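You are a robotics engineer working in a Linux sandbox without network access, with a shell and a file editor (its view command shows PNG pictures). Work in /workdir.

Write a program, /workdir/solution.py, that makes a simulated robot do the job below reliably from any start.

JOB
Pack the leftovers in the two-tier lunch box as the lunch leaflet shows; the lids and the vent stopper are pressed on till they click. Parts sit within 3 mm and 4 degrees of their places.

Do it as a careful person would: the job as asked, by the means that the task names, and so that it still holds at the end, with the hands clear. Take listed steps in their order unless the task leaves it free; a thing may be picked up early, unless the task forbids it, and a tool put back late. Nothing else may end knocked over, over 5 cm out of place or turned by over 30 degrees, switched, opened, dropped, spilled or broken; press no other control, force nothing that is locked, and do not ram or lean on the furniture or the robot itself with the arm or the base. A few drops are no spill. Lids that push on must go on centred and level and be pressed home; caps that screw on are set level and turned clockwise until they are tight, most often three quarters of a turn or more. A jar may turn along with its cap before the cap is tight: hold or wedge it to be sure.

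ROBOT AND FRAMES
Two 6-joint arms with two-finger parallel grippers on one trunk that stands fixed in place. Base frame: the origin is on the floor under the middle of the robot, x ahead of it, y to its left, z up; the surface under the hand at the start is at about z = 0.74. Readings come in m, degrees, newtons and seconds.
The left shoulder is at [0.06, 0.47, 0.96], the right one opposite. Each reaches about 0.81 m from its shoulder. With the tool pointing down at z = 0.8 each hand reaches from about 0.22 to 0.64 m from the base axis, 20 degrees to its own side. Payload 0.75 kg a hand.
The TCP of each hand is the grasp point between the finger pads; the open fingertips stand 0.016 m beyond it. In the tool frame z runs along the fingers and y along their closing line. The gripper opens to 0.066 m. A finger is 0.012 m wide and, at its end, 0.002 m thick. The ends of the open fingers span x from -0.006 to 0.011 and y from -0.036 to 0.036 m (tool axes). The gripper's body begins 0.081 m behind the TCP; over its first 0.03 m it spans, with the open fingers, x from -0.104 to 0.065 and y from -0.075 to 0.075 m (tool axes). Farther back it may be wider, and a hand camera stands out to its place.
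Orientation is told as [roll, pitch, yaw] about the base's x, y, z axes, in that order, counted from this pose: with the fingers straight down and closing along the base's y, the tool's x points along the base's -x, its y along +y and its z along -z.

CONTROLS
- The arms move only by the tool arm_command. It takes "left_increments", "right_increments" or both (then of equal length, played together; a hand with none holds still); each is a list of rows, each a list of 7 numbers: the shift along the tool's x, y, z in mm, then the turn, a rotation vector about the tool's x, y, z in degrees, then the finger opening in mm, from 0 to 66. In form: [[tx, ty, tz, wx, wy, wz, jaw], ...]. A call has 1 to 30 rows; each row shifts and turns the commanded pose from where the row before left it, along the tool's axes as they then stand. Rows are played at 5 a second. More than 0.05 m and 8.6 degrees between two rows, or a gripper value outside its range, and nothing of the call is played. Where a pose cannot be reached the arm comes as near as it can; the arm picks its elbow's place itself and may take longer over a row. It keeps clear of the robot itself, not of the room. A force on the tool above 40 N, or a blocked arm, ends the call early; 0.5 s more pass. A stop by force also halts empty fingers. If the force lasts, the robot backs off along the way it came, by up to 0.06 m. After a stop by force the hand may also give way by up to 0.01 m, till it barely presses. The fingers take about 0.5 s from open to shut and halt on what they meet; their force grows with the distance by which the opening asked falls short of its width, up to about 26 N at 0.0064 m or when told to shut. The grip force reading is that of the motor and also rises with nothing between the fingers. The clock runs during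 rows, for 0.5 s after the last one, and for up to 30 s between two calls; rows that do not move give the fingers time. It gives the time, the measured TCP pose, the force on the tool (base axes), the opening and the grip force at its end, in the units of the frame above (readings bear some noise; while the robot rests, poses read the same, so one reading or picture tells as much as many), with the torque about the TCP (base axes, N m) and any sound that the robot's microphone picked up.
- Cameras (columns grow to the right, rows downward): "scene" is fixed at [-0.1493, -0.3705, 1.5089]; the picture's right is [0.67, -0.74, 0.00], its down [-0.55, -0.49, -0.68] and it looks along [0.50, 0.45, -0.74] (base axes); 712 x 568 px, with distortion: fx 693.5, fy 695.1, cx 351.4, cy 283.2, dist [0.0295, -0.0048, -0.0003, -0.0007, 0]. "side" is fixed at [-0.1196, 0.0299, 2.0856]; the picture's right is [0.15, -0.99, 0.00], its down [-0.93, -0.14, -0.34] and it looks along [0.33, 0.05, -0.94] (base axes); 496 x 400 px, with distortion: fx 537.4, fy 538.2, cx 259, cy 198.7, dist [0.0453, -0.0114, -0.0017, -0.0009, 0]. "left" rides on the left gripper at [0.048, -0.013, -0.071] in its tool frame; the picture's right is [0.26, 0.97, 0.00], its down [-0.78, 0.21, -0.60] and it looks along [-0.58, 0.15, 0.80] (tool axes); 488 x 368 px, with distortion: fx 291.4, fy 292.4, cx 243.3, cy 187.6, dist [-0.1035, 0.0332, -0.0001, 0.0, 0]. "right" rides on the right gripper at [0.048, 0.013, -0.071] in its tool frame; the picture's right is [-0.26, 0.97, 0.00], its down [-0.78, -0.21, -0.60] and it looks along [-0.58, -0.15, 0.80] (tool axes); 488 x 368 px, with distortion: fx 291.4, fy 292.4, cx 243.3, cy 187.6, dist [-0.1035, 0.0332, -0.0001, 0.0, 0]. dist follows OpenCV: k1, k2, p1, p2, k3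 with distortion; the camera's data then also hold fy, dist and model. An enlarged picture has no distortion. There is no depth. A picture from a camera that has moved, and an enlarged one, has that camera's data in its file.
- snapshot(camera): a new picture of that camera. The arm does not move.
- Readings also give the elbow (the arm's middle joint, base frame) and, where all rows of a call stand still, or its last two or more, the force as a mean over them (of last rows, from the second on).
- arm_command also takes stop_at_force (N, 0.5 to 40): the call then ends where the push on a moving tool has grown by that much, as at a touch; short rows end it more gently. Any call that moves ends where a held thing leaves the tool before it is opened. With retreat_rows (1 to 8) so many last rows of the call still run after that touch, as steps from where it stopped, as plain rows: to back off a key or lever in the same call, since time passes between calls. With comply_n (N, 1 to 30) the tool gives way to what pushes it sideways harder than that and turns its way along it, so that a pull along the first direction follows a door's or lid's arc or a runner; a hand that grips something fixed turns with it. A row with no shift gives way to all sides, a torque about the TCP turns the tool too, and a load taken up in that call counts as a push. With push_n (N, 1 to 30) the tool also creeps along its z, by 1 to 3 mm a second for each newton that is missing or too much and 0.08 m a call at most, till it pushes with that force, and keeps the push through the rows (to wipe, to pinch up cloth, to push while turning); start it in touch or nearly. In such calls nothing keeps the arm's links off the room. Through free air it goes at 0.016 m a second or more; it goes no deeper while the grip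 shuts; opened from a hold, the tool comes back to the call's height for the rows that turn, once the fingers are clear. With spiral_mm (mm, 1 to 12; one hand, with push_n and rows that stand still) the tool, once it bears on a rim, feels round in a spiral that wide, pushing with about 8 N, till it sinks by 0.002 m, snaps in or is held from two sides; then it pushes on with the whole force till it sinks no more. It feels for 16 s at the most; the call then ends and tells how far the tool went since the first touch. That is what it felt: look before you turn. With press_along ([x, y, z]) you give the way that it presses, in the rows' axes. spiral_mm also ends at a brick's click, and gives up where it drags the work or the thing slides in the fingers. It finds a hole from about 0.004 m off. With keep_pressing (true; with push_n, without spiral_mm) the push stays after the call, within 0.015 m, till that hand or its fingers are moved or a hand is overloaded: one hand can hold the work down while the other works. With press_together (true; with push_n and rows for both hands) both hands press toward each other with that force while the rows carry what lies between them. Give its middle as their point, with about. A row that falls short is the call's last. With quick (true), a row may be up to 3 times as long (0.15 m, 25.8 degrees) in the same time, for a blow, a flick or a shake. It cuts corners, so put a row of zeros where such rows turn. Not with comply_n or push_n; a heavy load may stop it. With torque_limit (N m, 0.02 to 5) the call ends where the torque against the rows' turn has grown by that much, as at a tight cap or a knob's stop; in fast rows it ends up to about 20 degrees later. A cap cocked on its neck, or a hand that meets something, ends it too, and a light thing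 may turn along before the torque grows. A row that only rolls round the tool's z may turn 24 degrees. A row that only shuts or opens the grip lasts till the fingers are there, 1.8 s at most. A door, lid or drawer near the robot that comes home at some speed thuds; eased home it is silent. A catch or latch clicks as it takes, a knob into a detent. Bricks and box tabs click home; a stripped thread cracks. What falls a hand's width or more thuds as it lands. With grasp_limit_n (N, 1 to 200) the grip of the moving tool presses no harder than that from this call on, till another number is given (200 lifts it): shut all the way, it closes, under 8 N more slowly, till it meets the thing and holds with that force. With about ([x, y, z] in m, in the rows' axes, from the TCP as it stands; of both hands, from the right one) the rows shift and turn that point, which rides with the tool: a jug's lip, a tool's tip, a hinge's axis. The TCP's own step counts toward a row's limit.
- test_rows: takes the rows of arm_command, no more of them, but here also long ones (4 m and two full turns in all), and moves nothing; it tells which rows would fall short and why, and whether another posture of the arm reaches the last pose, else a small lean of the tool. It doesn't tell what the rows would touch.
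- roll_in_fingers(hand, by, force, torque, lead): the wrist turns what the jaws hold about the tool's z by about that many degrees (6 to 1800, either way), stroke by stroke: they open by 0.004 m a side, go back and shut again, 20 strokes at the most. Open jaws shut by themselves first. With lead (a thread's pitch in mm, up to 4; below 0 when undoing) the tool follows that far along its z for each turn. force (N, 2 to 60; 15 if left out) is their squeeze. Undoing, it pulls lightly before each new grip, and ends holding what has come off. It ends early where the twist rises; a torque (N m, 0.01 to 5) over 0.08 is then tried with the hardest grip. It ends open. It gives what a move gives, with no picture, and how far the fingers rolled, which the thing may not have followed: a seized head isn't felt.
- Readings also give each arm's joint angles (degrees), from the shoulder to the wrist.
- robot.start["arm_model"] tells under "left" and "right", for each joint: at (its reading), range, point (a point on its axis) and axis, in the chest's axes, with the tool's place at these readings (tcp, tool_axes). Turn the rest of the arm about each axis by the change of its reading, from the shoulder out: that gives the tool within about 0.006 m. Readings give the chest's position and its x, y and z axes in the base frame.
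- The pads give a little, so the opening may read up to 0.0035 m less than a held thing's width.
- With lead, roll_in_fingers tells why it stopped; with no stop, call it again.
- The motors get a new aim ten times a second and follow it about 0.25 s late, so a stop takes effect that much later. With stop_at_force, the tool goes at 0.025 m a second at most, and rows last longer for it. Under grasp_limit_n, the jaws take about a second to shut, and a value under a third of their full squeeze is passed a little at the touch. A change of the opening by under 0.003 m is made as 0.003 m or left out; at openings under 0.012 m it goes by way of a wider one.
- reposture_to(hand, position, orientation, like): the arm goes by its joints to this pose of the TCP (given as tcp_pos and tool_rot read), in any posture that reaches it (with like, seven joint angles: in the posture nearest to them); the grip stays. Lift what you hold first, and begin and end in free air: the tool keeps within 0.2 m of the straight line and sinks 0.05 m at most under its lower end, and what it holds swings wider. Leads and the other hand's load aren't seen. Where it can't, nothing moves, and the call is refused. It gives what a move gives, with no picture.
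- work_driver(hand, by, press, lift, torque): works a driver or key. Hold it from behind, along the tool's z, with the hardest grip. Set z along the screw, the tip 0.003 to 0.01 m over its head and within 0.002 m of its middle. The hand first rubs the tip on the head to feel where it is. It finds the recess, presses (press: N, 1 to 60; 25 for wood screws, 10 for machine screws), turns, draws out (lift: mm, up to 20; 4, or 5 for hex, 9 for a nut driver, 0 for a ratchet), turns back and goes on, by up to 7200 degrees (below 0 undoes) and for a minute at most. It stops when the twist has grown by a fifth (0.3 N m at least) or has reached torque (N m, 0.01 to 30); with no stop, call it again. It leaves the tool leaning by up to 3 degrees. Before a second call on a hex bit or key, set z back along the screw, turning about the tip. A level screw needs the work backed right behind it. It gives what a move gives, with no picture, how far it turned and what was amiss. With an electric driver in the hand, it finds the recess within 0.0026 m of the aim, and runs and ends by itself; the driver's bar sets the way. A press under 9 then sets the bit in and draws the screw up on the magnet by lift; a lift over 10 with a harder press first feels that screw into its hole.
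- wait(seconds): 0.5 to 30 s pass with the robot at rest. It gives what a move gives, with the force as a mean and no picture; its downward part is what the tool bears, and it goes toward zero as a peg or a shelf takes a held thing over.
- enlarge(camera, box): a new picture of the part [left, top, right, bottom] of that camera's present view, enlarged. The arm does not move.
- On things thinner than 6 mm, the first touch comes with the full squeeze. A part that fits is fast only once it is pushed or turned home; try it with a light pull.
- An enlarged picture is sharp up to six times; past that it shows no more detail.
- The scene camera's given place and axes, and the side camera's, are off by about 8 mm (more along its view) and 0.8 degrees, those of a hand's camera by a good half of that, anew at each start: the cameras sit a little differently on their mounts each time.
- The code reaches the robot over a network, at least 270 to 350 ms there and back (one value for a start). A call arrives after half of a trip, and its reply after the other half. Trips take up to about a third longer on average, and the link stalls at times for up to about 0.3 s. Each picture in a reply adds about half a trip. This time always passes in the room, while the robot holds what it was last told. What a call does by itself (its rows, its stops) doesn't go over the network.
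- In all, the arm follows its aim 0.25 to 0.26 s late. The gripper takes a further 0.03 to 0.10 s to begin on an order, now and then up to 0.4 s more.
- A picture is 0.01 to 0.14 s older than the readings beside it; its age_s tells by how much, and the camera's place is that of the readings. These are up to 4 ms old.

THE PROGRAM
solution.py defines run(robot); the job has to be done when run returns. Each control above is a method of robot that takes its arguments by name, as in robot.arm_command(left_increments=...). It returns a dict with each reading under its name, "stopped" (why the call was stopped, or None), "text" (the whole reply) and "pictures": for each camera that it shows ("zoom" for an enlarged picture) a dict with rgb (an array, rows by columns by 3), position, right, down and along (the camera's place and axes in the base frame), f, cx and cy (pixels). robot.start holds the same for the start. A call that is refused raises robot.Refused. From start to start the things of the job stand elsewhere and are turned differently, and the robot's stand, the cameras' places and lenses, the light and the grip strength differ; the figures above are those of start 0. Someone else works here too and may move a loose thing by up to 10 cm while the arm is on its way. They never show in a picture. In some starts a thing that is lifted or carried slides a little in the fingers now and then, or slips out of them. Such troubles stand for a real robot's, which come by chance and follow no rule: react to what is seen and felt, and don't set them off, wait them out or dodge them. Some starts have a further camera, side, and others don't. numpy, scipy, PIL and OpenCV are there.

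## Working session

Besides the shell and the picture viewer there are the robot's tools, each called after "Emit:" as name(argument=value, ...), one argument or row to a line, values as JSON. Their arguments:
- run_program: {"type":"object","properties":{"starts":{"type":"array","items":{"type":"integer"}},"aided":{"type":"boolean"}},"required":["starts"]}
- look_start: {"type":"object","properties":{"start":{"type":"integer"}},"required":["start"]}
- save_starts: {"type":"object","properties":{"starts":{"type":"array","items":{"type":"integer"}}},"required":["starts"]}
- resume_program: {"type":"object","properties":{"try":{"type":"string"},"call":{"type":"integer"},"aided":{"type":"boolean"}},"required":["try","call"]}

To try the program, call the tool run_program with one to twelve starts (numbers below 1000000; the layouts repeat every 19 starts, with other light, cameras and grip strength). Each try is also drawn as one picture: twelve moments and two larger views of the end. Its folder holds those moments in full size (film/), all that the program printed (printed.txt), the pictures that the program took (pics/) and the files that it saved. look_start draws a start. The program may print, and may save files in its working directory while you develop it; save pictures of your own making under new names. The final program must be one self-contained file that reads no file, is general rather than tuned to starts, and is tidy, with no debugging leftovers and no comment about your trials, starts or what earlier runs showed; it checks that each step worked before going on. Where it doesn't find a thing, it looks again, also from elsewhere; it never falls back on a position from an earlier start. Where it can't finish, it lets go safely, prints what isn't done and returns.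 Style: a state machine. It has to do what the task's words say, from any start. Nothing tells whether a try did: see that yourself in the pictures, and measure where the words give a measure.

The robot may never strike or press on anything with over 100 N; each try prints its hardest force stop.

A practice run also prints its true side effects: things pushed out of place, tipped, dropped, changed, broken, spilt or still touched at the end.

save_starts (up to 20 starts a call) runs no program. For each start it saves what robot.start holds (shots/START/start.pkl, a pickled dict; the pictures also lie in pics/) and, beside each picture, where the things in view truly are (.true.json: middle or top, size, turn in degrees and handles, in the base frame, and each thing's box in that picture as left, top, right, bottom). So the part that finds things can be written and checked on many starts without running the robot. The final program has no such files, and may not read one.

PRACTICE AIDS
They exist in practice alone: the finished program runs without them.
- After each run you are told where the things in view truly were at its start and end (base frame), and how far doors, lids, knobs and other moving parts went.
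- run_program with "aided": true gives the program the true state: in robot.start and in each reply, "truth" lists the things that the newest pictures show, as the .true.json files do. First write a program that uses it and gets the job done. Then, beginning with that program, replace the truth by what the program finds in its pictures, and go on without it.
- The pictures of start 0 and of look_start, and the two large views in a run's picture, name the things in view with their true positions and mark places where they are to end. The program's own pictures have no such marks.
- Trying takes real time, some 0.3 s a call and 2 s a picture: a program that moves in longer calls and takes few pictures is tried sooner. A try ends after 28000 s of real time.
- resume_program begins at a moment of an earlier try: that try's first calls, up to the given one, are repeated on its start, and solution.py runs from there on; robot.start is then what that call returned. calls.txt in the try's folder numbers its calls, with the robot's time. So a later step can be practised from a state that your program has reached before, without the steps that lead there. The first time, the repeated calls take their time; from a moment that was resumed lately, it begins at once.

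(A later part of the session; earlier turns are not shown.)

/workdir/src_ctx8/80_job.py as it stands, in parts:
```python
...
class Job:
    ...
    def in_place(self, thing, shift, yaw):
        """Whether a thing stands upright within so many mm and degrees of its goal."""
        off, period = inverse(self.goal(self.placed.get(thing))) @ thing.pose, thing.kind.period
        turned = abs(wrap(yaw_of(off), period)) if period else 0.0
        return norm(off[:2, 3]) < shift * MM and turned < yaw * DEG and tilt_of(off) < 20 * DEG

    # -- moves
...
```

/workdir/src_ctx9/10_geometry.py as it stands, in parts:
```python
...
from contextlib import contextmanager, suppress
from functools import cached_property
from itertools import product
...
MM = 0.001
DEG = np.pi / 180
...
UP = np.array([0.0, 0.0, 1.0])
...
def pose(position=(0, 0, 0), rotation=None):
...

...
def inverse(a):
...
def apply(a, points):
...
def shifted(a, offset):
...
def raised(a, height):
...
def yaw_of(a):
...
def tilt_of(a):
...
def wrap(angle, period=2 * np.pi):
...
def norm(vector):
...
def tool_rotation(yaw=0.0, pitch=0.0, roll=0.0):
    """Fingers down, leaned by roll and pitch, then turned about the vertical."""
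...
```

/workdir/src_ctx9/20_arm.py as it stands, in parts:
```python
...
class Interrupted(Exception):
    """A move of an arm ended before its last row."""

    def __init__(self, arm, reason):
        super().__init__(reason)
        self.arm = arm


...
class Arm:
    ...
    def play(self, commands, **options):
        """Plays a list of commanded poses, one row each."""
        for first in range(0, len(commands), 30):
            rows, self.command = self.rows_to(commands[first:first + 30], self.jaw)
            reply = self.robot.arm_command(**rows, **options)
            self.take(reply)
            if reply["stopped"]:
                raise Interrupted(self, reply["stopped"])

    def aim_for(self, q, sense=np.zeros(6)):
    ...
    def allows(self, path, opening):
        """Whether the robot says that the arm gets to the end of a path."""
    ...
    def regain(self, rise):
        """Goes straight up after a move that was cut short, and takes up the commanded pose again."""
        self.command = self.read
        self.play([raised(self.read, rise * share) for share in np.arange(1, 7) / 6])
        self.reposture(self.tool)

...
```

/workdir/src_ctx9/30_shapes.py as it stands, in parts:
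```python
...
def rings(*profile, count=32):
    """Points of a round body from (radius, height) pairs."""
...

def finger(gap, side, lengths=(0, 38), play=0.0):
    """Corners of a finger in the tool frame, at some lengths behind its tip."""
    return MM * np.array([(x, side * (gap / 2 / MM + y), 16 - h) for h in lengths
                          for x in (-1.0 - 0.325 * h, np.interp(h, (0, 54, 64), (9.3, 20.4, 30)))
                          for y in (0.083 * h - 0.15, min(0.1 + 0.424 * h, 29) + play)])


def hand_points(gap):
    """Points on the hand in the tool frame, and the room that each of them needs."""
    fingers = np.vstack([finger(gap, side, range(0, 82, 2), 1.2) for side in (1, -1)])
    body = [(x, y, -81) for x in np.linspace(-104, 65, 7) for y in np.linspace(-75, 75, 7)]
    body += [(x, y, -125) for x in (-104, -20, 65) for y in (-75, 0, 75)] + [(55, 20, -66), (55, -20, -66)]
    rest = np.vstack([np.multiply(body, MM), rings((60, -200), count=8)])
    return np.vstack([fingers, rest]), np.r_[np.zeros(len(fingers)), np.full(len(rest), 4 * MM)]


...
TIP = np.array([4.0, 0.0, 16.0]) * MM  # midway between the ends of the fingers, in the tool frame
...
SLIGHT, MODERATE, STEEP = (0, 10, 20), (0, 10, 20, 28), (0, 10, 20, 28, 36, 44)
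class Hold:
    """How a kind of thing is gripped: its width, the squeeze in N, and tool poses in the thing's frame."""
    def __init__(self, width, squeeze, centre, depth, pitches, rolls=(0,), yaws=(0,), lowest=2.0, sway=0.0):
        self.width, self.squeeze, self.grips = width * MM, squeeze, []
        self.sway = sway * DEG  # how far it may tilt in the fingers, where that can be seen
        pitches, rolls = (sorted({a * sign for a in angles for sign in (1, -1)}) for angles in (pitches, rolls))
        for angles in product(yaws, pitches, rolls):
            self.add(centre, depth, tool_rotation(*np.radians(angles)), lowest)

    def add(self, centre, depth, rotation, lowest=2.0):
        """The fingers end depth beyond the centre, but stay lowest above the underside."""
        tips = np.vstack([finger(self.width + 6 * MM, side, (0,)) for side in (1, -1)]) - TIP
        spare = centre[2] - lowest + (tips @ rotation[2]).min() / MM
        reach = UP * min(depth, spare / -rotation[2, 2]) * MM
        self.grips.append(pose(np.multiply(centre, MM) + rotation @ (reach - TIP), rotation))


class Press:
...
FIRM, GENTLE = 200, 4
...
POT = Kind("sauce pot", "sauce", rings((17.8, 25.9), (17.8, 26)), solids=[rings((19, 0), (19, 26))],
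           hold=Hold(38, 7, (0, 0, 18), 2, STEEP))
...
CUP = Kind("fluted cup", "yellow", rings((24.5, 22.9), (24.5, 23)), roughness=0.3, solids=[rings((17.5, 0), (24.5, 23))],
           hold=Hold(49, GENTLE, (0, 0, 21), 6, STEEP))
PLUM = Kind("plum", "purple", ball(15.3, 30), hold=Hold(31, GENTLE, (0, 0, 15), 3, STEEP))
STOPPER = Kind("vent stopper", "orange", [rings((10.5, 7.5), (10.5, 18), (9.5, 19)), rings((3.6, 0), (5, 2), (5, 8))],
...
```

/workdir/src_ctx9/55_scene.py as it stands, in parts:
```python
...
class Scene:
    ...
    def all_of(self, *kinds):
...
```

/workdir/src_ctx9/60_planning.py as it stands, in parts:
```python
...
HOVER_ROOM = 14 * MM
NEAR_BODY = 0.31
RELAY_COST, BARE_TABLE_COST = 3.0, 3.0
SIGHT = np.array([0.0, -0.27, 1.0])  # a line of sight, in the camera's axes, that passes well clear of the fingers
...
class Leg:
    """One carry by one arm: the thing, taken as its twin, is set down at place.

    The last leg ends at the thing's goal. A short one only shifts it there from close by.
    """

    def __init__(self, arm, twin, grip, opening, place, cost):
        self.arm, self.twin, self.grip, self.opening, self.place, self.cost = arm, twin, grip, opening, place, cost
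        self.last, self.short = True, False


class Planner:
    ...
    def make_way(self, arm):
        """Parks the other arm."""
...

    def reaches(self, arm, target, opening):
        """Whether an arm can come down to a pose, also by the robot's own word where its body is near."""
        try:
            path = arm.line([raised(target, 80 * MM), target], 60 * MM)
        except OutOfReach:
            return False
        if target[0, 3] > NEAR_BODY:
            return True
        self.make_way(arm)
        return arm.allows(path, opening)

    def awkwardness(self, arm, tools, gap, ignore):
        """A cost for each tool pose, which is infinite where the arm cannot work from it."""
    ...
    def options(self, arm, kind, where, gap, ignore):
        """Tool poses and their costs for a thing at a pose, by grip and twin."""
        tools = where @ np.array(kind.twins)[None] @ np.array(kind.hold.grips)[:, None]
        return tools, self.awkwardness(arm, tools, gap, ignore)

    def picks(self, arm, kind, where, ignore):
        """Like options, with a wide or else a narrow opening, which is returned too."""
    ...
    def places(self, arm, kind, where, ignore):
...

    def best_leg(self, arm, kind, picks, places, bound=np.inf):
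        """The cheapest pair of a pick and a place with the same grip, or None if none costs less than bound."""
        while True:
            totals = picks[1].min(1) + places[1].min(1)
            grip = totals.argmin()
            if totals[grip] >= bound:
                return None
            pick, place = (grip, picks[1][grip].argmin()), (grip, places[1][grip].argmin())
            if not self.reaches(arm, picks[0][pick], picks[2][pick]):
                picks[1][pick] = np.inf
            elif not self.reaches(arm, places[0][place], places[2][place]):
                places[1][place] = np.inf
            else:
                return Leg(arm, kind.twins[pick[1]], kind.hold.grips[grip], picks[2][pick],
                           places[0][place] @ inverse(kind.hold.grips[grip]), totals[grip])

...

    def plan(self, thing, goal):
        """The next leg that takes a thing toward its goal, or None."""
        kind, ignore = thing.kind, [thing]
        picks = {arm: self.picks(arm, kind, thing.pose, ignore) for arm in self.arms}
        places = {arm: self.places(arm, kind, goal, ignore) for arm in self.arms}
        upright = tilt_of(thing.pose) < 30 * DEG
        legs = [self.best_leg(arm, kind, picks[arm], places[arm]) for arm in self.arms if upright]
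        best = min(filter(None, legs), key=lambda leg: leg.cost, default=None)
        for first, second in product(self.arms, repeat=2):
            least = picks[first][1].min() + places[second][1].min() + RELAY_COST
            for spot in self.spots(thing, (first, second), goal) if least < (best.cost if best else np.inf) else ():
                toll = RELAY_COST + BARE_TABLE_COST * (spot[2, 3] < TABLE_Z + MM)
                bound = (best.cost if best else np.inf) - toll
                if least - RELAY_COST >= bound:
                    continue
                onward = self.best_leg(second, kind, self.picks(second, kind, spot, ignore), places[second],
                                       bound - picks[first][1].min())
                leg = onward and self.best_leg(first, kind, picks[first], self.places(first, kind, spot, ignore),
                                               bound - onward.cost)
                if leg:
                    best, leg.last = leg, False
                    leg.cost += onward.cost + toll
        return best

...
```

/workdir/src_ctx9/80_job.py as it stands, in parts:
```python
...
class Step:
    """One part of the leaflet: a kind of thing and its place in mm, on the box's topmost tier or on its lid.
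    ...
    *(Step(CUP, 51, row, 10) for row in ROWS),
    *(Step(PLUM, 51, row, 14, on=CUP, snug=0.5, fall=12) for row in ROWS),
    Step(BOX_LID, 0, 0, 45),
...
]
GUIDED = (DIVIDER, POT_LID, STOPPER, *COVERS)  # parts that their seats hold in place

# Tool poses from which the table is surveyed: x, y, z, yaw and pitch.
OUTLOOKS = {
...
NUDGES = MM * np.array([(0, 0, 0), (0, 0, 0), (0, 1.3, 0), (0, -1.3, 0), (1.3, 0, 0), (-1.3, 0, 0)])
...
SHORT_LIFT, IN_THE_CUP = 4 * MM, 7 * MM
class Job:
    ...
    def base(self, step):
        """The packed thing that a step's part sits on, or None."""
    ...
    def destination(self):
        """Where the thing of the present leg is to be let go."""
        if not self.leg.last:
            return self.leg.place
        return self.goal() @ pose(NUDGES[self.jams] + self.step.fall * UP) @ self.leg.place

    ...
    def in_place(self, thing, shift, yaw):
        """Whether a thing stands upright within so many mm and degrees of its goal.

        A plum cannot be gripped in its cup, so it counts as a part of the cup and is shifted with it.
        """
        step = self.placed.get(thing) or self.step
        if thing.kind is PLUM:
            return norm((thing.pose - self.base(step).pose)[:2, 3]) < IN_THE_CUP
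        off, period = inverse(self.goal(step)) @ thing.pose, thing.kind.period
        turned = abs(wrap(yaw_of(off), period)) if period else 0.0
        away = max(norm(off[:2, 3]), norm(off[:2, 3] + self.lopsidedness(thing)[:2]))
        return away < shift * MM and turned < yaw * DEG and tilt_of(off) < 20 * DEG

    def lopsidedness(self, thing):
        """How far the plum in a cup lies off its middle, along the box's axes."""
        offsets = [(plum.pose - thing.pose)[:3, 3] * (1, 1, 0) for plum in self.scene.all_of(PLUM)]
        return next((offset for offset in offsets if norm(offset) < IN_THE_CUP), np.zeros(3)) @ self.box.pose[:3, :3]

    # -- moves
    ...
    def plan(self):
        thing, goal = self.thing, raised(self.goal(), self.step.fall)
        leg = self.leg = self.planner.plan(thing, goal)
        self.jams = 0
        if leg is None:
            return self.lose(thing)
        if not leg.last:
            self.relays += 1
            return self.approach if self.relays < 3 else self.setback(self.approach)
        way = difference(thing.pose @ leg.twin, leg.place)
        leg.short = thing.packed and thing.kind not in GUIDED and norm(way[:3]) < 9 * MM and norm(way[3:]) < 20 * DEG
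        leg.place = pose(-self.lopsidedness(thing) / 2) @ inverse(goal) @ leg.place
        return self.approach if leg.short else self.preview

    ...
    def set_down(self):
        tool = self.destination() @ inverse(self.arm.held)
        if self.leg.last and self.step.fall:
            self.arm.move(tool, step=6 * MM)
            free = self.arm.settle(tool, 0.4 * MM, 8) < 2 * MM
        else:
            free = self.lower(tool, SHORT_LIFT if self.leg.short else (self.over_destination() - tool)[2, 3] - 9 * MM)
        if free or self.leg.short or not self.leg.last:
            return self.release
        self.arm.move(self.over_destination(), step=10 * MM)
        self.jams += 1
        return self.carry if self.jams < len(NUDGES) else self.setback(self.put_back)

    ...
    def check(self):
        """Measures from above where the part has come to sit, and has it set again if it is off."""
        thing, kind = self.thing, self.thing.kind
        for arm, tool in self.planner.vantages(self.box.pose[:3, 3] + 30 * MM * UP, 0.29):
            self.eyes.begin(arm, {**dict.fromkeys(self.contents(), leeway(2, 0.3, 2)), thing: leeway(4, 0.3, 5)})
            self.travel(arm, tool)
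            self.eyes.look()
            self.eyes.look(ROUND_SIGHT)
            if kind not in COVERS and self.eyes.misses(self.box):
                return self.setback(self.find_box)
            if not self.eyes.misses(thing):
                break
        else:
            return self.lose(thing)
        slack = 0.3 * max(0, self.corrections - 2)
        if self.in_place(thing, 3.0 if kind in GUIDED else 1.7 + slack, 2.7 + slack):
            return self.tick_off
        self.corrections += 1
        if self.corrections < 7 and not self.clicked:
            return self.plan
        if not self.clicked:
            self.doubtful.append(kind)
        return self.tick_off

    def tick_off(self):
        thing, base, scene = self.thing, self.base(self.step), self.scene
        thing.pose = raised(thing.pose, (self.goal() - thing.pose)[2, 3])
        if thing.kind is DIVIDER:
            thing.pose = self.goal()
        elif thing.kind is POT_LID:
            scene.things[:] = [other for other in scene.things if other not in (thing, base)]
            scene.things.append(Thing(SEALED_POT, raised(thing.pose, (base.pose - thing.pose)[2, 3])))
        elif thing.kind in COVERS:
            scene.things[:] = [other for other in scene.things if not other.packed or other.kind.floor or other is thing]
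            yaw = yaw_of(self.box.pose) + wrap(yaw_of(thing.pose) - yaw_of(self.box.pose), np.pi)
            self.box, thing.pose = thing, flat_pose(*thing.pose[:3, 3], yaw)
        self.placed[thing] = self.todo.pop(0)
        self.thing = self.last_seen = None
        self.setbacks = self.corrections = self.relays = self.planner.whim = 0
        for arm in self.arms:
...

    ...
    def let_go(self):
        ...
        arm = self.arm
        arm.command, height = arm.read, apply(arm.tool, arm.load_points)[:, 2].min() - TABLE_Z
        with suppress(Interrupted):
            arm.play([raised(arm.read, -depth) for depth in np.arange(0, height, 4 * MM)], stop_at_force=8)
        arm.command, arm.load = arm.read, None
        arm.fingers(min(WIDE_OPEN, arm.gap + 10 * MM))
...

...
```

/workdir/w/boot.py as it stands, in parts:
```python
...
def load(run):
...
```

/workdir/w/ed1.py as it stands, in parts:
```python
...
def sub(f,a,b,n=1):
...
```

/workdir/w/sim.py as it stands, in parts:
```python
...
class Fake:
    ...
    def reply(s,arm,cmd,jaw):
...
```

```bash
cd /workdir && cat build.sh dev/j.py dev/a1.py dev/x_plum.py dev/rec.py; cat w/sim.py; cat w/t57.py; cat w/ed1.py
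```

```text
#!/bin/bash
cd /workdir; cat src/*.py > w/lib.py
if [ -n "$1" ]; then cat w/lib.py dev/rec.py "$@" > solution.py; else cp w/lib.py solution.py; fi
python3 -m py_compile solution.py
import os, traceback
os.makedirs('ov',exist_ok=True)
KN={'lower lunch box tier':LOWER_TIER,'upper lunch box tier':UPPER_TIER,'divider':DIVIDER,'leftover chicken piece':CHICKEN,'leftover spinach clump':SPINACH,'rice ball':RICE,'sauce pot':POT,'fluted cup':CUP,'small plum':PLUM}
KINDS={k.name:k for k in [*INVENTORY,DECK,SEALED_POT]}
def fmt(d): return '(%.1f %.1f %.1f|%.1f %.1f %.1f)'%(*(d[:3]*1e3),*(d[3:]/DEG))
def overlay(v,things,name,scale=1.5):
    im=(v.rgb[:,:,::-1]**.8*255).astype(np.uint8).copy(); scale*=488/im.shape[1]
    im=cv2.resize(im,None,fx=scale,fy=scale,interpolation=cv2.INTER_CUBIC)
    for t in things:
        if t.kind in (DECK,LEAFLET): continue
        for p in outline(v,t,6/scale*1.5)[1]:
            if abs(p).max()<2000: cv2.circle(im,tuple(int(round(x)) for x in ((p+.5)*scale-.5)*8),7,(0,0,255) if t is not v.arm.load else (255,0,0),-1,cv2.LINE_AA,3)
    cv2.putText(im,name,(3,14),0,.5,(0,0,0),3); cv2.putText(im,name,(3,14),0,.5,(255,255,255),1)
    cv2.imwrite('ov/%s.jpg'%name.split()[0],im,[1,88])
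def wrapm(cls,name,after,before=None):
    old=getattr(cls,name)
    def new(*a,**k):
        if before: before(*a,**k)
        r=old(*a,**k)
        if after: after(r,*a,**k)
        return r
    new.__name__=name
    setattr(cls,name,new)
J=[None]
def plain(t): return (t.kind.name,t.pose.copy(),t.packed,False,t.inspected)
def arm_data(a): return {k:np.copy(getattr(a,k)) for k in ('error','surveyed','expected','spread','trim','command','jaw','balance','mount','q','gap')}
def before_begin(eyes,arm,doubts,error=None):
    job=J[0]; T=eyes.scene.things
    job.robot.series.append(dict(state=job.state_name,step=len(STEPS)-len(job.todo),n=job.robot.n,side=arm.side,arm=arm_data(arm),things=[plain(t) for t in T],doubts={T.index(t):d for t,d in doubts.items() if t in T},error=error,
        thing=T.index(job.thing) if job.thing in T else None,box=T.index(job.box) if job.box in T else None,far=job.far_row,load=arm.load and (arm.load.kind.name,arm.held.copy()),looks=[]))
wrapm(Eyes,'begin',None,before_begin)
def after_look(r,eyes,part=WHOLE):
    arm=eyes.arm; v=eyes.views[-1]; n=eyes.robot.n; job=J[0]
    job.robot.series[-1]['looks'].append(dict(n=n,pic=eyes.robot.pics,q=arm.q.copy(),gap=arm.gap,truth=eyes.robot.log[-1][2].get('truth')))
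    overlay(v,eyes.scene.in_the_open()+([arm.load] if arm.load else []),'%04d %s %s'%(n,job.state_name,job.thing.kind.name if job.thing else ''))
    d=difference(arm.chain(v.q+arm.joint_error(arm.surveyed,v.load))[0],arm.true_tool(v.q))
    S=[Sighting(v,t,3) for t in eyes.scene.in_the_open() if t.kind not in FIXTURES]; S=[s for s in S if s.visible>10]
    mine=[s for s in S if s.thing is job.thing or s.thing is job.box or s.agreeing()<.5*s.visible]
    dbg('  look',n,'cal',fmt(d),'box',fmt(eyes.beliefs[-1].offset),' '.join('%s:%d/%d'%(s.thing.kind.name[:3],s.agreeing(),s.visible) for s in mine),'+%d'%(len(S)-len(mine)))
wrapm(Eyes,'look',after_look)
def rel(job,t=None):
    r=inverse(job.box.pose)@(t or job.thing).pose; return '%s yaw %.1f'%(np.round(r[:3,3]*1e3,1),wrap(yaw_of(r),np.pi/2)/DEG if (t or job.thing).kind.period else 0)
def after_load(r,eyes,view):
    a=view.arm; dbg('  load q%.2f seen%.2f'%r,fmt(difference(inverse(J[0].leg.grip),a.held)),'gap %.1f'%(a.gap*1e3))
wrapm(Eyes,'fit_load',after_load)
wrapm(Eyes,'misses',lambda r,eyes,t: r and dbg('  MISSES',t.kind.name,'%.2f %.2f'%agreement([Sighting(eyes.views[-1],t,3)]),t.middle*1e3,[u['centre'] for u in eyes.robot.truth or [] if KN.get(u['name']) is t.kind]))
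wrapm(Arm,'push',lambda r,arm,q,forces: dbg('  push',arm.robot.n,'%.0f'%forces[-1],fmt(difference(arm.true_tool(q),arm.tool)),'z %.1f'%(arm.tool[2,3]*1e3),'F',arm.force))
wrapm(Arm,'settle',lambda r,arm,target,*a,**k: dbg('  settle',arm.robot.n,fmt(difference(target,arm.tool)),'F',arm.force))
wrapm(Job,'lower',lambda r,job,tool,entry: dbg('  lower' if r else '  JAM',job.robot.n,'entry %.0f'%(entry*1e3),fmt(difference(tool,job.arm.tool)),'F',job.arm.force))
wrapm(Job,'setback',lambda r,job,remedy: dbg('  SETBACK',job.setbacks,job.state_name,job.todo and job.step.kind.name,'->',r.__name__,'call',job.robot.n))
def after_take(r,arm,reply):
    if reply.get('stopped'): dbg('  STOPPED',reply['stopped'])
    if reply.get('heard'): dbg('  HEARD',arm.robot.n,reply['heard'])
wrapm(Arm,'take',after_take)
def truth_rel(job,t=None):
    tr=job.robot.truth or []; t=t or job.thing
    for b in tr:
        if KN.get(b['name']) in (LOWER_TIER,UPPER_TIER): job.true_box[KN[b['name']]]=b
    b=job.true_box.get(LOWER_TIER if job.box.kind is LOWER_TIER else UPPER_TIER); kind=POT if t.kind is SEALED_POT else t.kind
    c=[u for u in tr if KN.get(u['name']) is kind]
    if not b or not c: return ''
    u=min(c,key=lambda u:norm(np.array(u['centre'])-t.middle)); B=flat_pose(*b['centre'][:2],b['centre'][2]-.027,b['yaw']*DEG)
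    if B[:3,0]@job.box.pose[:3,0]<0: B=B@flat_pose(0,0,0,np.pi)
    return 'TRUE %s yaw %.0f tilt %s'%(np.round(apply(inverse(B),[*u['centre'][:2],u['centre'][2]-kind.size[2]/2])*1e3,1),wrap(u['yaw']*DEG-yaw_of(B),np.pi/2)/DEG if kind.period else 0,u['tilt'])
def state_hook(name):
    old=getattr(Job,name)
    def new(job):
        job.state_name=name; c0=_time.process_time()
        if name=='choose':
            T=job.scene.things
            if job.box and not job.setbacks: job.robot.saves.append(dict(n=job.robot.n,step=len(STEPS)-len(job.todo),things=[plain(t) for t in T],missing=[k.name for k in job.scene.missing],arms=[arm_data(a) for a in job.arms],box=T.index(job.box),far=job.far_row))
        elif name!='audit': dbg('>',name,job.step.kind.name if job.todo else '','call',job.robot.n,'t=%.0f'%(_time.time()-job.robot.t0))
        if name=='tick_off': dbg('  RESULT',job.thing.kind.name,rel(job),truth_rel(job),'corr',job.corrections,'setb',job.setbacks)
        try: nxt=old(job)
        except (Interrupted,OutOfReach,job.robot.Refused) as e: dbg('  EXC',type(e).__name__,e,[f.name for f in traceback.extract_tb(e.__traceback__) if f.name!='new']); raise
        if name=='audit' and nxt.__name__!='choose': dbg('  AUDIT',job.thing.kind.name,rel(job),truth_rel(job),nxt.__name__)
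        if name=='survey': dbg('  missing',[k.name for k in job.scene.missing])
        if name=='plan' and job.leg: l=job.leg; tool=job.destination()@l.grip; dbg('  leg',l.arm.side,'last' if l.last else 'relay','cost %.1f'%l.cost,'pick',angles_of((job.thing.pose@l.twin@l.grip)[:3,:3]),'place',tool[:3,3]*1e3,angles_of(tool[:3,:3]),'open %.0f'%(l.opening*1e3),'cpu %.1f'%(_time.process_time()-c0))
        if name=='grasp': dbg('  gap %.1f'%(job.leg.arm.gap*1e3),job.leg.arm.load and fmt(difference(inverse(job.leg.grip),job.leg.arm.held)))
        if name=='check' and nxt.__name__!='tick_off': dbg('  OFF',job.thing.kind.name,rel(job),truth_rel(job))
        if name=='check': dbg('  others',*('%s %s %s;'%(t.kind.name[:3],rel(job,t)[:-8],truth_rel(job,t)[5:-12]) for t in job.contents() if norm((inverse(job.box.pose)@t.pose)[:2,3])>.02 and norm(np.abs((inverse(job.box.pose)@t.pose)[:2,3])-(.051,.031))>.002))
        return nxt
    new.__name__=name; setattr(Job,name,new)
for _n in 'survey sweep search find_box claim_box choose plan preview approach grasp carry set_down release press check tick_off audit recover dropped put_back let_go finish report'.split():
    if hasattr(Job,_n): state_hook(_n)
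def new_job(robot):
    job=J[0]=Job(robot); job.true_box={}; return job
def exp(robot):
    new_job(robot).run()
LIMITS[:]=[1100,2700]
STEPS[:]=[s for s in STEPS if s.kind in (UPPER_TIER,CUP,PLUM,BOX_LID,STOPPER)]
import pickle, time as _time
LIMITS=[2600,4200]
class Recorder:
    def __init__(s,robot):
        s._r=robot; s.start=robot.start; s.Refused=robot.Refused; s.log=[]; s.n=0; s.pics=0; s.truth=robot.start.get('truth'); s.t0=_time.time(); s.series=[]; s.saves=[]
    def __getattr__(s,name):
        def call(**k):
            if s.n>LIMITS[0] or _time.time()-s.t0>LIMITS[1]: raise SystemError('dev cap')
            try: r=getattr(s._r,name)(**k)
            except s.Refused as e: dbg('  REFUSED',name,e); raise
            s.n+=1; s.pics+=bool(r.get('pictures'))
            if r.get('truth'): s.truth=r['truth']
            s.log.append((name,k,{a:b for a,b in r.items() if a!='pictures'},bool(r.get('pictures'))))
            return r
        return call
    def save(s): pickle.dump((s.start,s.log),open('log.pkl','wb')); pickle.dump(s.series,open('series.pkl','wb')); pickle.dump(s.saves,open('saves.pkl','wb'))
LOGF=open('dev.txt','w')
def dbg(*a):
    print(*a,file=LOGF,flush=True)
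np.set_printoptions(precision=2,suppress=True,linewidth=220)
def run(robot):
    robot=Recorder(robot)
    try: exp(robot)
    finally: robot.save()
from boot import *
import time, lib, traceback
class Fake:
    class Refused(Exception): pass
    def __init__(s,st): s.start=st; s.state=dict(st); s.cmd={}; s.n=0; s.rows=0; s.low=9
    def test_rows(s,**k): return {'text':'ok'}
    def reply(s,arm,cmd,jaw):
        q=arm.solve(cmd,arm.q)
        if q is None: q=arm.q; print('   unreachable',arm.side,cmd[:3,3],s.job.name)
        q=q-(arm.aim_for(q)-q); t=arm.chain(q)[0]; d=arm.side
        s.state.update({d+'_tcp_pos':t[:3,3].tolist(),d+'_tool_rot':angles_of(t[:3,:3]).tolist(),d+'_joint angles':np.insert(q/DEG,2,0).tolist(),d+'_finger_gap':max(jaw,arm.load.kind.hold.width if arm.load else 0),'stopped':None})
        return dict(s.state)
    def arm_command(s,**k):
        s.n+=1
        for arm in s.job.arms:
            rows=k.get(arm.side+'_increments')
            if rows:
                s.rows+=len(rows); assert len(rows)<=30
                for r in rows: assert norm(r[:3])<=50 and norm(r[3:6])<=8.6, r
                return s.reply(arm,arm.command,rows[-1][6]*MM)
def follow(arm,path,still=0,**k):
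    job=arm.robot.job; T=np.array([arm.true_tool(q) for q in path])
    if job.name in('carry','preview','approach','check','press','search','finish') and len(path)>6:
        r=job.planner.room(T[1:],arm.gap,load=arm.load_points).min()
        if r<.005: print('   close %.1f'%(r*1e3),job.name,job.step.kind.name if job.todo else '',arm.side)
    arm.q=path[-1]; arm.command=arm.chain(arm.aim_for(arm.q))[0]; arm.read=arm.chain(arm.q)[0]; arm.robot.n+=1; arm.robot.rows+=len(path)+3
Arm.follow=follow
def fingers(arm,opening,rows=2,**k): arm.jaw=opening; arm.gap=max(opening,arm.load.kind.hold.width if arm.load else 0); arm.robot.n+=1; arm.robot.rows+=rows
Arm.fingers=fingers
def push(arm,q,forces): arm.clicked=True; arm.robot.n+=3
Arm.push=push
Arm.regain=lambda arm,rise: None
def look(e,part=None): e.robot.n+=1; e.robot.looks+=1; e.views.append(None)
Eyes.look=look; Eyes.misses=lambda e,t: False
def locate(sc,kind,views,middle,radius,depth): return [(1.0,sc.lost)]
Scene.locate=locate
for run in sys.argv[1:]:
    st,arms,V,sc=load_scene(run); f=Fake(st); f.looks=0; job=f.job=Job(f); job.scene.things[:]=sc.things; job.scene.missing=[]
    for a in job.arms:
        a.error=a.surveyed=arms[a.side].error; a.q=a.joints_for(parking(a),a.q)
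    state=job.choose; t0=time.time(); out=[]
    while state:
        job.name=state.__name__; job.scene.lost=th=job.thing
        try: nxt=state()
        except OutOfReach as e:
            print('   OutOfReach',job.name,job.step.kind.name,[x.name for x in traceback.extract_tb(e.__traceback__)][1:]); nxt=job.setback(job.recover)
        if job.name=='plan':
            l=job.leg
            if l: out.append('%s%.0f/%.0f°%s'%(l.arm.side[0],l.cost,tilt_of(job.destination()@l.grip)/DEG,'' if l.last else '>'))
            else: out.append('NONE')
        if job.name=='tick_off': out.append(th.kind.name[:3]+' ')
        state=nxt
    print(run[5:],'%.0fs'%(time.time()-t0),'calls',f.n,'looks',f.looks,'rows',f.rows,''.join(out),flush=True)
import resource; print('maxrss MB',resource.getrusage(resource.RUSAGE_SELF).ru_maxrss//1024)
from series import *
from scipy.optimize import minimize
D=pickle.load(open('w/reach.pkl','rb'))
seen={}
for d in D:
    a=angles_of(d[0][:3,:3]); seen[(round(d[0][0,3]*400),round(d[0][2,3]*400),*np.round(a/3),d[1]>0)]=d
D=list(seen.values()); print(len(D))
y=np.array([d[1]>0 for d in D]); T=np.array([d[0] for d in D])
def dist(p):
    x0,z0,xa,xb,yy,zz,xc=p
    pts=np.array([(x,v,zz) for x in np.linspace(xa,xb,9) for v in (-yy,yy)]+[(x,v,zz) for x in (xa,xb) for v in np.linspace(-yy,yy,9)])*MM
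    W=pts@T[:,:3,:3].transpose(0,2,1)+T[:,None,:3,3]
    dx,dz=W[...,0]/MM-x0,W[...,2]/MM-z0
    return np.where((dx>0)&(dz>0),np.hypot(dx,dz),np.maximum(dx,dz)).min(1)-xc
def loss(p):
    d=dist(p); return np.mean(np.logaddexp(0,np.where(y,d,-d)/1.0)*np.where(y,3,1))
best=None
for x0 in ([172,833,-104,65,75,-81,10],[172,833,-40,65,75,-60,10],[172,833,-30,55,60,-50,5],[172,833,-20,50,70,-70,10]):
    r=minimize(loss,x0,method='Nelder-Mead',options=dict(maxfev=3000)); d=dist(r.x); print(np.round(r.x,1),r.fun,'miss bad',np.sum(y&(d>0)),'of',y.sum(),'miss good',np.sum(~y&(d<0)))
    if best is None or r.fun<best.fun: best=r
d=dist(best.x)
print(np.round(np.sort(d[y])[-20:],1)); print(np.round(np.sort(d[~y])[:20],1))
# my own model
sc=Scene(); pl=Planner(sc,[])
room=np.array([pl.room(t,dd[2]*MM) for t,dd in zip(T,D)])/MM
print('own: bad',np.round(np.percentile(room[y],[0,25,50,75,90,100]),1),'good',np.round(np.percentile(room[~y],[0,5,10,25,50]),1))
import re
def sub(f,a,b,n=1):
    p='/workdir/src/'+f; s=open(p).read(); assert s.count(a)>=1,(f,a); assert n==0 or s.count(a)==n,(f,a,s.count(a)); open(p,'w').write(s.replace(a,b))
```

```bash
cd /workdir && cat > w/t63.py <<'E'
import pickle,sys
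st,log=pickle.load(open('runs/023_start5/log.pkl','rb'))
n=0
for i,(name,k,r,p) in enumerate(log):
    if any('out of reach' in a for a in r):
        print(i,name,{a:b for a,b in r.items() if a not in('truth',)}); n+=1
        if n>1: break
seen=set()
for i,(name,k,r,p) in enumerate(log):
    if name=='test_rows':
        t=r['text'][:60]
        if t not in seen and len(seen)<6: seen.add(t); print(i,{a:b for a,b in r.items() if a!='truth'})
import glob,collections
c=collections.Counter()
for f in glob.glob('runs/023_*/log.pkl'):
    st,log=pickle.load(open(f,'rb'))
    for name,k,r,p in log:
        for a in r: c[(name,a)]+=1
for k,v in sorted(c.items()): 
    if not k[1].startswith(('left_','right_')): print(k,v)
E
python3 w/t63.py
```

```text
1029 arm_command {'stopped': None, 'text': "time_s: 1847.7\nleft_tcp_pos: [0.2315, -0.045, 0.7668]\nleft_tool_rot: [2.5, -2.6, -17.3]\nleft_ft_force: [0.5, -1.7, 2.7]\nleft_moment: [0.16, 0.1, 0.04]\nleft_finger_gap: 0.059\nleft_gripper_force: 0.0\nleft_joint angles: [72.9, 52.5, 0.0, 63.1, -3.8, 65.1, 57.3]\nleft_elbow: [0.1411, 0.208, 1.095]\nleft hand out of reach, approached as far as the arm can: row 3 (row 3: the arm would meet the robot's body; short by 0.007 m and 0.0 degrees)\nright_tcp_pos: [0.2915, -0.4213, 1.0022]\nright_tool_rot: [1.1, 7.0, 34.4]\nright_ft_force: [0.3, 0.4, -0.3]\nright_moment: [-0.03, 0.04, 0.05]\nright_finger_gap: 0.066\nright_gripper_force: 0.0\nright_joint angles: [13.1, -17.4, 0.0, 119.6, -1.6, 84.7, -21.1]\nright_elbow: [0.0281, -0.477, 1.264]\nleft joints allow a turn about the tool's z of: [10.0, -40.0]\nchest position: [-0.0, -0.0, 0.96]\nchest axes: [[1.0, 0.0, 0.0], [0.0, 1.0, 0.0], [0.0, 0.0, 1.0]]", 'time_s': 1847.7, 'left_tcp_pos': [0.2315, -0.045, 0.7668], 'left_tool_rot': [2.5, -2.6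, -17.3], 'left_ft_force': [0.5, -1.7, 2.7], 'left_moment': [0.16, 0.1, 0.04], 'left_finger_gap': 0.059, 'left_gripper_force': 0.0, 'left_joint angles': [72.9, 52.5, 0.0, 63.1, -3.8, 65.1, 57.3], 'left_elbow': [0.1411, 0.208, 1.095], 'left hand out of reach, approached as far as the arm can': "row 3 (row 3: the arm would meet the robot's body; short by 0.007 m and 0.0 degrees)", 'right_tcp_pos': [0.2915, -0.4213, 1.0022], 'right_tool_rot': [1.1, 7.0, 34.4], 'right_ft_force': [0.3, 0.4, -0.3], 'right_moment': [-0.03, 0.04, 0.05], 'right_finger_gap': 0.066, 'right_gripper_force': 0.0, 'right_joint angles': [13.1, -17.4, 0.0, 119.6, -1.6, 84.7, -21.1], 'right_elbow': [0.0281, -0.477, 1.264], "left joints allow a turn about the tool's z of": [10.0, -40.0], 'chest position': [-0.0, -0.0, 0.96], 'chest axes': [[1.0, 0.0, 0.0], [0.0, 1.0, 0.0], [0.0, 0.0, 1.0]]}
1030 arm_command {'stopped': None, 'text': "time_s: 1848.7\nleft_tcp_pos: [0.2314, -0.0448, 0.7664]\nleft_tool_rot: [2.5, -2.6, -17.3]\nleft_ft_force: [0.6, -1.4, 2.6]\nleft_moment: [0.13, 0.09, 0.05]\nleft_finger_gap: 0.059\nleft_gripper_force: 0.1\nleft_joint angles: [72.9, 52.5, 0.0, 63.1, -3.8, 65.1, 57.2]\nleft_elbow: [0.1411, 0.208, 1.095]\nleft hand out of reach, approached as far as the arm can: row 1 (row 1: the arm would meet the robot's body; short by 0.013 m and 1.0 degrees)\nright_tcp_pos: [0.2915, -0.4213, 1.0022]\nright_tool_rot: [1.1, 7.0, 34.4]\nright_ft_force: [1.2, 0.1, -0.3]\nright_moment: [-0.02, 0.02, 0.01]\nright_finger_gap: 0.066\nright_gripper_force: 0.0\nright_joint angles: [13.1, -17.4, 0.0, 119.6, -1.6, 84.7, -21.1]\nright_elbow: [0.0281, -0.477, 1.264]\nleft joints allow a turn about the tool's z of: [10.0, -40.0]\nchest position: [-0.0, -0.0, 0.96]\nchest axes: [[1.0, 0.0, 0.0], [0.0, 1.0,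 0.0], [0.0, 0.0, 1.0]]", 'time_s': 1848.7, 'left_tcp_pos': [0.2314, -0.0448, 0.7664], 'left_tool_rot': [2.5, -2.6, -17.3], 'left_ft_force': [0.6, -1.4, 2.6], 'left_moment': [0.13, 0.09, 0.05], 'left_finger_gap': 0.059, 'left_gripper_force': 0.1, 'left_joint angles': [72.9, 52.5, 0.0, 63.1, -3.8, 65.1, 57.2], 'left_elbow': [0.1411, 0.208, 1.095], 'left hand out of reach, approached as far as the arm can': "row 1 (row 1: the arm would meet the robot's body; short by 0.013 m and 1.0 degrees)", 'right_tcp_pos': [0.2915, -0.4213, 1.0022], 'right_tool_rot': [1.1, 7.0, 34.4], 'right_ft_force': [1.2, 0.1, -0.3], 'right_moment': [-0.02, 0.02, 0.01], 'right_finger_gap': 0.066, 'right_gripper_force': 0.0, 'right_joint angles': [13.1, -17.4, 0.0, 119.6, -1.6, 84.7, -21.1], 'right_elbow': [0.0281, -0.477, 1.264], "left joints allow a turn about the tool's z of": [10.0, -40.0], 'chest position': [-0.0, -0.0, 0.96], 'chest axes': [[1.0, 0.0, 0.0], [0.0, 1.0, 0.0], [0.0, 0.0, 1.0]]}
72 {'stopped': None, 'text': "left hand would fall short: row 4 (row 4: the arm would meet the robot's body; short by 0.014 m and 0.0 degrees; no clear posture reaches the last pose from here; it does with the tool turned by [0.0, 15.0, 0.0] degrees about the base axes)", 'left hand would fall short': "row 4 (row 4: the arm would meet the robot's body; short by 0.014 m and 0.0 degrees; no clear posture reaches the last pose from here; it does with the tool turned by [0.0, 15.0, 0.0] degrees about the base axes)"}
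73 {'stopped': None, 'text': "left hand would fall short: row 5 (row 5: the arm would meet the robot's body; short by 0.016 m and 0.0 degrees; no clear posture reaches the last pose from here; it does with the tool turned by [1.0, 15.0, -3.0] degrees about the base axes)", 'left hand would fall short': "row 5 (row 5: the arm would meet the robot's body; short by 0.016 m and 0.0 degrees; no clear posture reaches the last pose from here; it does with the tool turned by [1.0, 15.0, -3.0] degrees about the base axes)"}
78 {'stopped': None, 'text': "left hand would fall short: row 7 (row 7: the arm would meet the robot's body; short by 0.008 m and 1.0 degrees; no clear posture reaches the last pose from here; it does with the tool turned by [-10.0, 11.0, 0.0] degrees about the base axes)", 'left hand would fall short': "row 7 (row 7: the arm would meet the robot's body; short by 0.008 m and 1.0 degrees; no clear posture reaches the last pose from here; it does with the tool turned by [-10.0, 11.0, 0.0] degrees about the base axes)"}
80 {'stopped': None, 'text': 'every row is in reach', 'every row is in reach': ''}
95 {'stopped': None, 'text': "right hand would fall short: row 7 (row 7: the arm would meet the robot's body; short by 0.013 m and 0.0 degrees; no clear posture reaches the last pose from here; it does with the tool turned by [0.0, 15.0, 0.0] degrees about the base axes)", 'right hand would fall short': "row 7 (row 7: the arm would meet the robot's body; short by 0.013 m and 0.0 degrees; no clear posture reaches the last pose from here; it does with the tool turned by [0.0, 15.0, 0.0] degrees about the base axes)"}
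426 {'stopped': None, 'text': "right hand would fall short: row 6 (row 6: the arm would meet the robot's body; short by 0.014 m and 0.0 degrees; no clear posture reaches the last pose from here; it does with the tool turned by [-11.0, 11.0, 0.0] degrees about the base axes)", 'right hand would fall short': "row 6 (row 6: the arm would meet the robot's body; short by 0.014 m and 0.0 degrees; no clear posture reaches the last pose from here; it does with the tool turned by [-11.0, 11.0, 0.0] degrees about the base axes)"}
('arm_command', 'chest axes') 9126
('arm_command', 'chest position') 9126
('arm_command', 'heard') 32
('arm_command', 'left hand out of reach, approached as far as the arm can') 74
('arm_command', "left joints allow a turn about the tool's z of") 5567
('arm_command', 'right hand out of reach, approached as far as the arm can') 9
('arm_command', "right joints allow a turn about the tool's z of") 3559
('arm_command', 'stopped') 9126
('arm_command', 'stopped in row 5 (right hand)') 1
('arm_command', 'stopped in row 7 (right hand)') 1
('arm_command', 'text') 9126
('arm_command', 'time_s') 9126
('arm_command', 'truth') 9126
('enlarge', '0.92 times; it has an f, cx and cy of its own') 2222
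('enlarge', '1.90 times; it has an f, cx and cy of its own') 261
('enlarge', 'stopped') 2483
('enlarge', 'text') 2483
('enlarge', 'truth') 2483
('reposture_to', 'chest axes') 22
('reposture_to', 'chest position') 22
('reposture_to', 'stopped') 22
('reposture_to', 'text') 22
('reposture_to', 'time_s') 22
('reposture_to', 'truth') 22
('test_rows', 'every row is in reach') 670
('test_rows', 'left hand would fall short') 454
('test_rows', 'right hand would fall short') 79
('test_rows', 'stopped') 1203
('test_rows', 'text') 1203
('test_rows', 'truth') 1203
```

```bash
cd /workdir/w && cat > ed2.py <<'E'
from ed1 import sub
# A
sub('20_arm.py','''            if reply["stopped"]:
                raise Interrupted(self, reply["stopped"])
''','''            if reply["stopped"] or "out of reach" in reply["text"]:
                raise Interrupted(self)
''')
sub('20_arm.py','''    """A move of an arm ended before its last row."""

    def __init__(self, arm, reason):
        super().__init__(reason)
''','''    """A move of an arm ended early or fell short, so that its commanded pose is no longer known."""

    def __init__(self, arm):
        super().__init__()
''')
sub('20_arm.py','''        self.play([raised(self.read, rise * share) for share in np.arange(1, 7) / 6])
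''','''        with suppress(Interrupted):
            self.play([raised(self.read, rise * share) for share in np.arange(1, 7) / 6])
''')
sub('60_planning.py','''NEAR_BODY = 0.31
''','''NEAR_BODY = 0.235
OVERSHOOT = MM * np.array([-10.0, 0.0, -18.0])  # how far toward the robot's body a command may lead the tool
''')
sub('60_planning.py','''    def reaches(self, arm, target, opening):
        """Whether an arm can come down to a pose, also by the robot's own word where its body is near."""
        try:
            path = arm.line([raised(target, 80 * MM), target], 60 * MM)
        except OutOfReach:
            return False
        if target[0, 3] > NEAR_BODY:
            return True
        self.make_way(arm)
        return arm.allows(path, opening)
''','''    def reaches(self, arm, target, opening, caution=1.0):
        """Whether an arm can come down to a pose, also by the robot's own word where its body is near."""
        near = apply(target, hand_points(opening)[0])[:, 0].min() < NEAR_BODY
        try:
            path = arm.line([raised(target, 80 * MM), shifted(target, near * caution * OVERSHOOT)], 60 * MM)
        except OutOfReach:
            return False
        if near:
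            self.make_way(arm)
        return not near or arm.allows(path, opening)
''')
sub('60_planning.py','''    def best_leg(self, arm, kind, picks, places, bound=np.inf):''','''    def best_leg(self, arm, kind, picks, places, caution, bound=np.inf):''')
sub('60_planning.py','''picks[0][pick], picks[2][pick]):''','''picks[0][pick], picks[2][pick], caution):''')
sub('60_planning.py','''places[0][place], places[2][place]):''','''places[0][place], places[2][place], caution):''')
sub('60_planning.py','''    def plan(self, thing, goal):
        """The next leg''','''    def plan(self, thing, goal, caution):
        """The next leg''')
sub('60_planning.py','''picks[arm], places[arm]) for arm''','''picks[arm], places[arm], caution) for arm''')
sub('60_planning.py','''                                       bound - picks[first][1].min())''','''                                       caution, bound - picks[first][1].min())''')
sub('60_planning.py','''                                               bound - onward.cost)''','''                                               caution, bound - onward.cost)''')
# B
sub('30_shapes.py','''def finger(gap, side, lengths=(0, 38), play=0.0):
    """Corners of a finger in the tool frame, at some lengths behind its tip."""
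    return MM * np.array([(x, side * (gap / 2 / MM + y), 16 - h) for h in lengths
                          for x in (-1.0 - 0.325 * h, np.interp(h, (0, 54, 64), (9.3, 20.4, 30)))
''','''def finger(gap, side, lengths=(0, 38), play=0.0, across=2):
    """Points across the two faces of a finger in the tool frame, at some lengths behind its tip."""
    return MM * np.array([(x, side * (gap / 2 / MM + y), 16 - h) for h in lengths
                          for x in np.linspace(-1.0 - 0.325 * h, np.interp(h, (0, 54, 64), (9.3, 20.4, 30)), across)
''')
sub('30_shapes.py','''def hand_points(gap):
    """Points on the hand in the tool frame, and the room that each of them needs."""
    fingers = np.vstack([finger(gap, side, range(0, 82, 2), 1.2) for side in (1, -1)])
    body = [(x, y, -81) for x in np.linspace(-104, 65, 7) for y in np.linspace(-75, 75, 7)]
    body += [(x, y, -125) for x in (-104, -20, 65) for y in (-75, 0, 75)] + [(55, 20, -66), (55, -20, -66)]
    rest = np.vstack([np.multiply(body, MM), rings((60, -200), count=8)])
    return np.vstack([fingers, rest]), np.r_[np.zeros(len(fingers)), np.full(len(rest), 4 * MM)]
''','''@lru_cache(maxsize=32)
def hand_points(gap):
    """Points on the hand in the tool frame, and the room that each of them needs."""
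    fingers = np.vstack([finger(gap, side, lengths, 1.2, across) for side in (1, -1)
                         for lengths, across in ((range(0, 20, 2), 2), (range(20, 82, 3), 4))])
    palm = product(np.linspace(-102, 63, 20), np.linspace(-73, 73, 18), (-83,))
    back = product((-102, -20, 63), (-73, 0, 73), (-125,))
    camera = product((53, 60), np.linspace(-24, 24, 7), (-64,))
    body = np.vstack([np.multiply([*palm, *back, *camera], MM), rings((58, -200), count=8)])
    return np.vstack([fingers, body]), np.r_[np.zeros(len(fingers)), np.full(len(body), 6 * MM)]
''')
sub('10_geometry.py','import cached_property','import cached_property, lru_cache')
# C
sub('30_shapes.py','''        self.width, self.squeeze, self.grips = width * MM, squeeze, []
''','''        self.width, self.squeeze, self.grips, self.tolls = width * MM, squeeze, [], []
''')
sub('30_shapes.py','''    def add(self, centre, depth, rotation, lowest=2.0):
        """The fingers end depth beyond the centre, but stay lowest above the underside."""
''','''    def add(self, centre, depth, rotation, lowest=2.0, toll=0.0):
        """The fingers end depth beyond the centre, but stay lowest above the underside. A weak grip costs a toll."""
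''')
sub('30_shapes.py','''rotation @ (reach - TIP), rotation))
''','''rotation @ (reach - TIP), rotation))
        self.tolls.append(toll)
''')
sub('30_shapes.py','hold=Hold(31, GENTLE, (0, 0, 15), 3, STEEP))','hold=Hold(31, GENTLE, (0, 0, 15), 2, STEEP))')
open('/workdir/src/30_shapes.py','a').write('''
# A plum in its cup can only be pinched above the rim.
for lean in (0, 8, -8, 16, -16):
    PLUM.hold.add((0, 0, 21.3 + 0.04 * abs(lean)), 0, tool_rotation(0.0, lean * DEG), toll=5.0)
''')
sub('60_planning.py','''        return tools, self.awkwardness(arm, tools, gap, ignore)
''','''        return tools, self.awkwardness(arm, tools, gap, ignore) + np.array(kind.hold.tolls)[:, None]
''')
sub('60_planning.py','''    The last leg ends at the thing's goal. A short one only shifts it there from close by.
    """
''','''    The last leg ends at the thing's goal, or by its offset beside or above it. A short one only shifts
    the thing there from close by.
    """
''')
sub('60_planning.py','''        self.last, self.short = True, False
''','''        self.last, self.short, self.offset = True, False, np.zeros(3)

    @property
    def closing_line(self):
        """The level direction in which the fingers stand apart when they let go."""
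        line = (self.place @ self.grip)[:3, 1] * (1, 1, 0)
        return line / norm(line)
''')
sub('80_job.py','''    Step(PLUM''' if 0 else '''on=CUP, snug=0.5, fall=12)''','''on=CUP, snug=0.5, fall=10)''')
sub('80_job.py','''pose(NUDGES[self.jams] + self.step.fall * UP) @''','''pose(NUDGES[self.jams] + self.leg.offset) @''')
sub('80_job.py','''        """Whether a thing stands upright within so many mm and degrees of its goal.

        A plum cannot be gripped in its cup, so it counts as a part of the cup and is shifted with it.
        """
        step = self.placed.get(thing) or self.step
        if thing.kind is PLUM:
            return norm((thing.pose - self.base(step).pose)[:2, 3]) < IN_THE_CUP
        off, period = inverse(self.goal(step)) @ thing.pose, thing.kind.period
        turned = abs(wrap(yaw_of(off), period)) if period else 0.0
        away = max(norm(off[:2, 3]), norm(off[:2, 3] + self.lopsidedness(thing)[:2]))
        return away < shift * MM and turned < yaw * DEG and tilt_of(off) < 20 * DEG

    def lopsidedness(self, thing):
        """How far the plum in a cup lies off its middle, along the box's axes."""
        offsets = [(plum.pose - thing.pose)[:3, 3] * (1, 1, 0) for plum in self.scene.all_of(PLUM)]
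        return next((offset for offset in offsets if norm(offset) < IN_THE_CUP), np.zeros(3)) @ self.box.pose[:3, :3]
''','''        """Whether a thing stands upright within so many mm and degrees of its goal."""
        off, period = inverse(self.goal(self.placed.get(thing))) @ thing.pose, thing.kind.period
        turned = abs(wrap(yaw_of(off), period)) if period else 0.0
        return norm(off[:2, 3]) < shift * MM and turned < yaw * DEG and tilt_of(off) < 20 * DEG
''')
sub('80_job.py','''        thing, goal = self.thing, raised(self.goal(), self.step.fall)
        leg = self.leg = self.planner.plan(thing, goal)
        self.jams = 0
''','''        thing, before, fall = self.thing, self.leg, 0.0 if self.thing.packed else self.step.fall
        goal = raised(self.goal(), fall)
        leg = self.leg = self.planner.plan(thing, goal, 1.0) or self.planner.plan(thing, goal, 0.3)
        self.jams = 0
''')
sub('80_job.py','''        leg.place = pose(-self.lopsidedness(thing) / 2) @ inverse(goal) @ leg.place
''','''        leg.place, leg.offset = inverse(goal) @ leg.place, fall * UP
        line = leg.closing_line
        if leg.short and before and before.last and before.arm is leg.arm and before.closing_line @ line > 0.8:
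            miss = (inverse(goal) @ thing.pose)[:3, 3]  # the same grip tends to miss to the same side
            leg.offset = np.clip((before.offset - 0.6 * miss) @ line, -2.5 * MM, 2.5 * MM) * line
''')
sub('80_job.py','''        if self.leg.last and self.step.fall:
''','''        if self.leg.last and self.leg.offset[2]:
''')
sub('80_job.py','''        self.thing = self.last_seen = None
''','''        self.thing = self.leg = self.last_seen = None
''')
# E
sub('80_job.py','''        slack = 0.3 * max(0, self.corrections - 2)
        if self.in_place(thing, 3.0 if kind in GUIDED else 1.7 + slack, 2.7 + slack):
''','''        slack = 0.25 * max(0, self.corrections - 2)
        if self.in_place(thing, TOLERANCES.get(kind, 1.5 + slack), 2.7 + slack):
''')
sub('80_job.py','''# parts that their seats hold in place
''','''# parts that their seats hold in place
TOLERANCES = {**dict.fromkeys(GUIDED, 3.0), POT: 2.3}  # a pot is set more exactly once it is closed
''')
E
python3 ed2.py && cd .. && ./build.sh && grep -n "fall" src/*.py
```

```text
src/80_job.py:9:    another follows it by the share snug. Where the fingers have no room, they let it go from the height fall.
src/80_job.py:12:    def __init__(self, kind, x, row, z, yaw=0, on=None, snug=0.0, fall=0):
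src/80_job.py:14:        self.on, self.snug, self.fall = on, snug, fall * MM
src/80_job.py:29:    *(Step(PLUM, 51, row, 14, on=CUP, snug=0.5, fall=10) for row in ROWS),
src/80_job.py:297:        thing, before, fall = self.thing, self.leg, 0.0 if self.thing.packed else self.step.fall
src/80_job.py:298:        goal = raised(self.goal(), fall)
src/80_job.py:308:        leg.place, leg.offset = inverse(goal) @ leg.place, fall * UP
```

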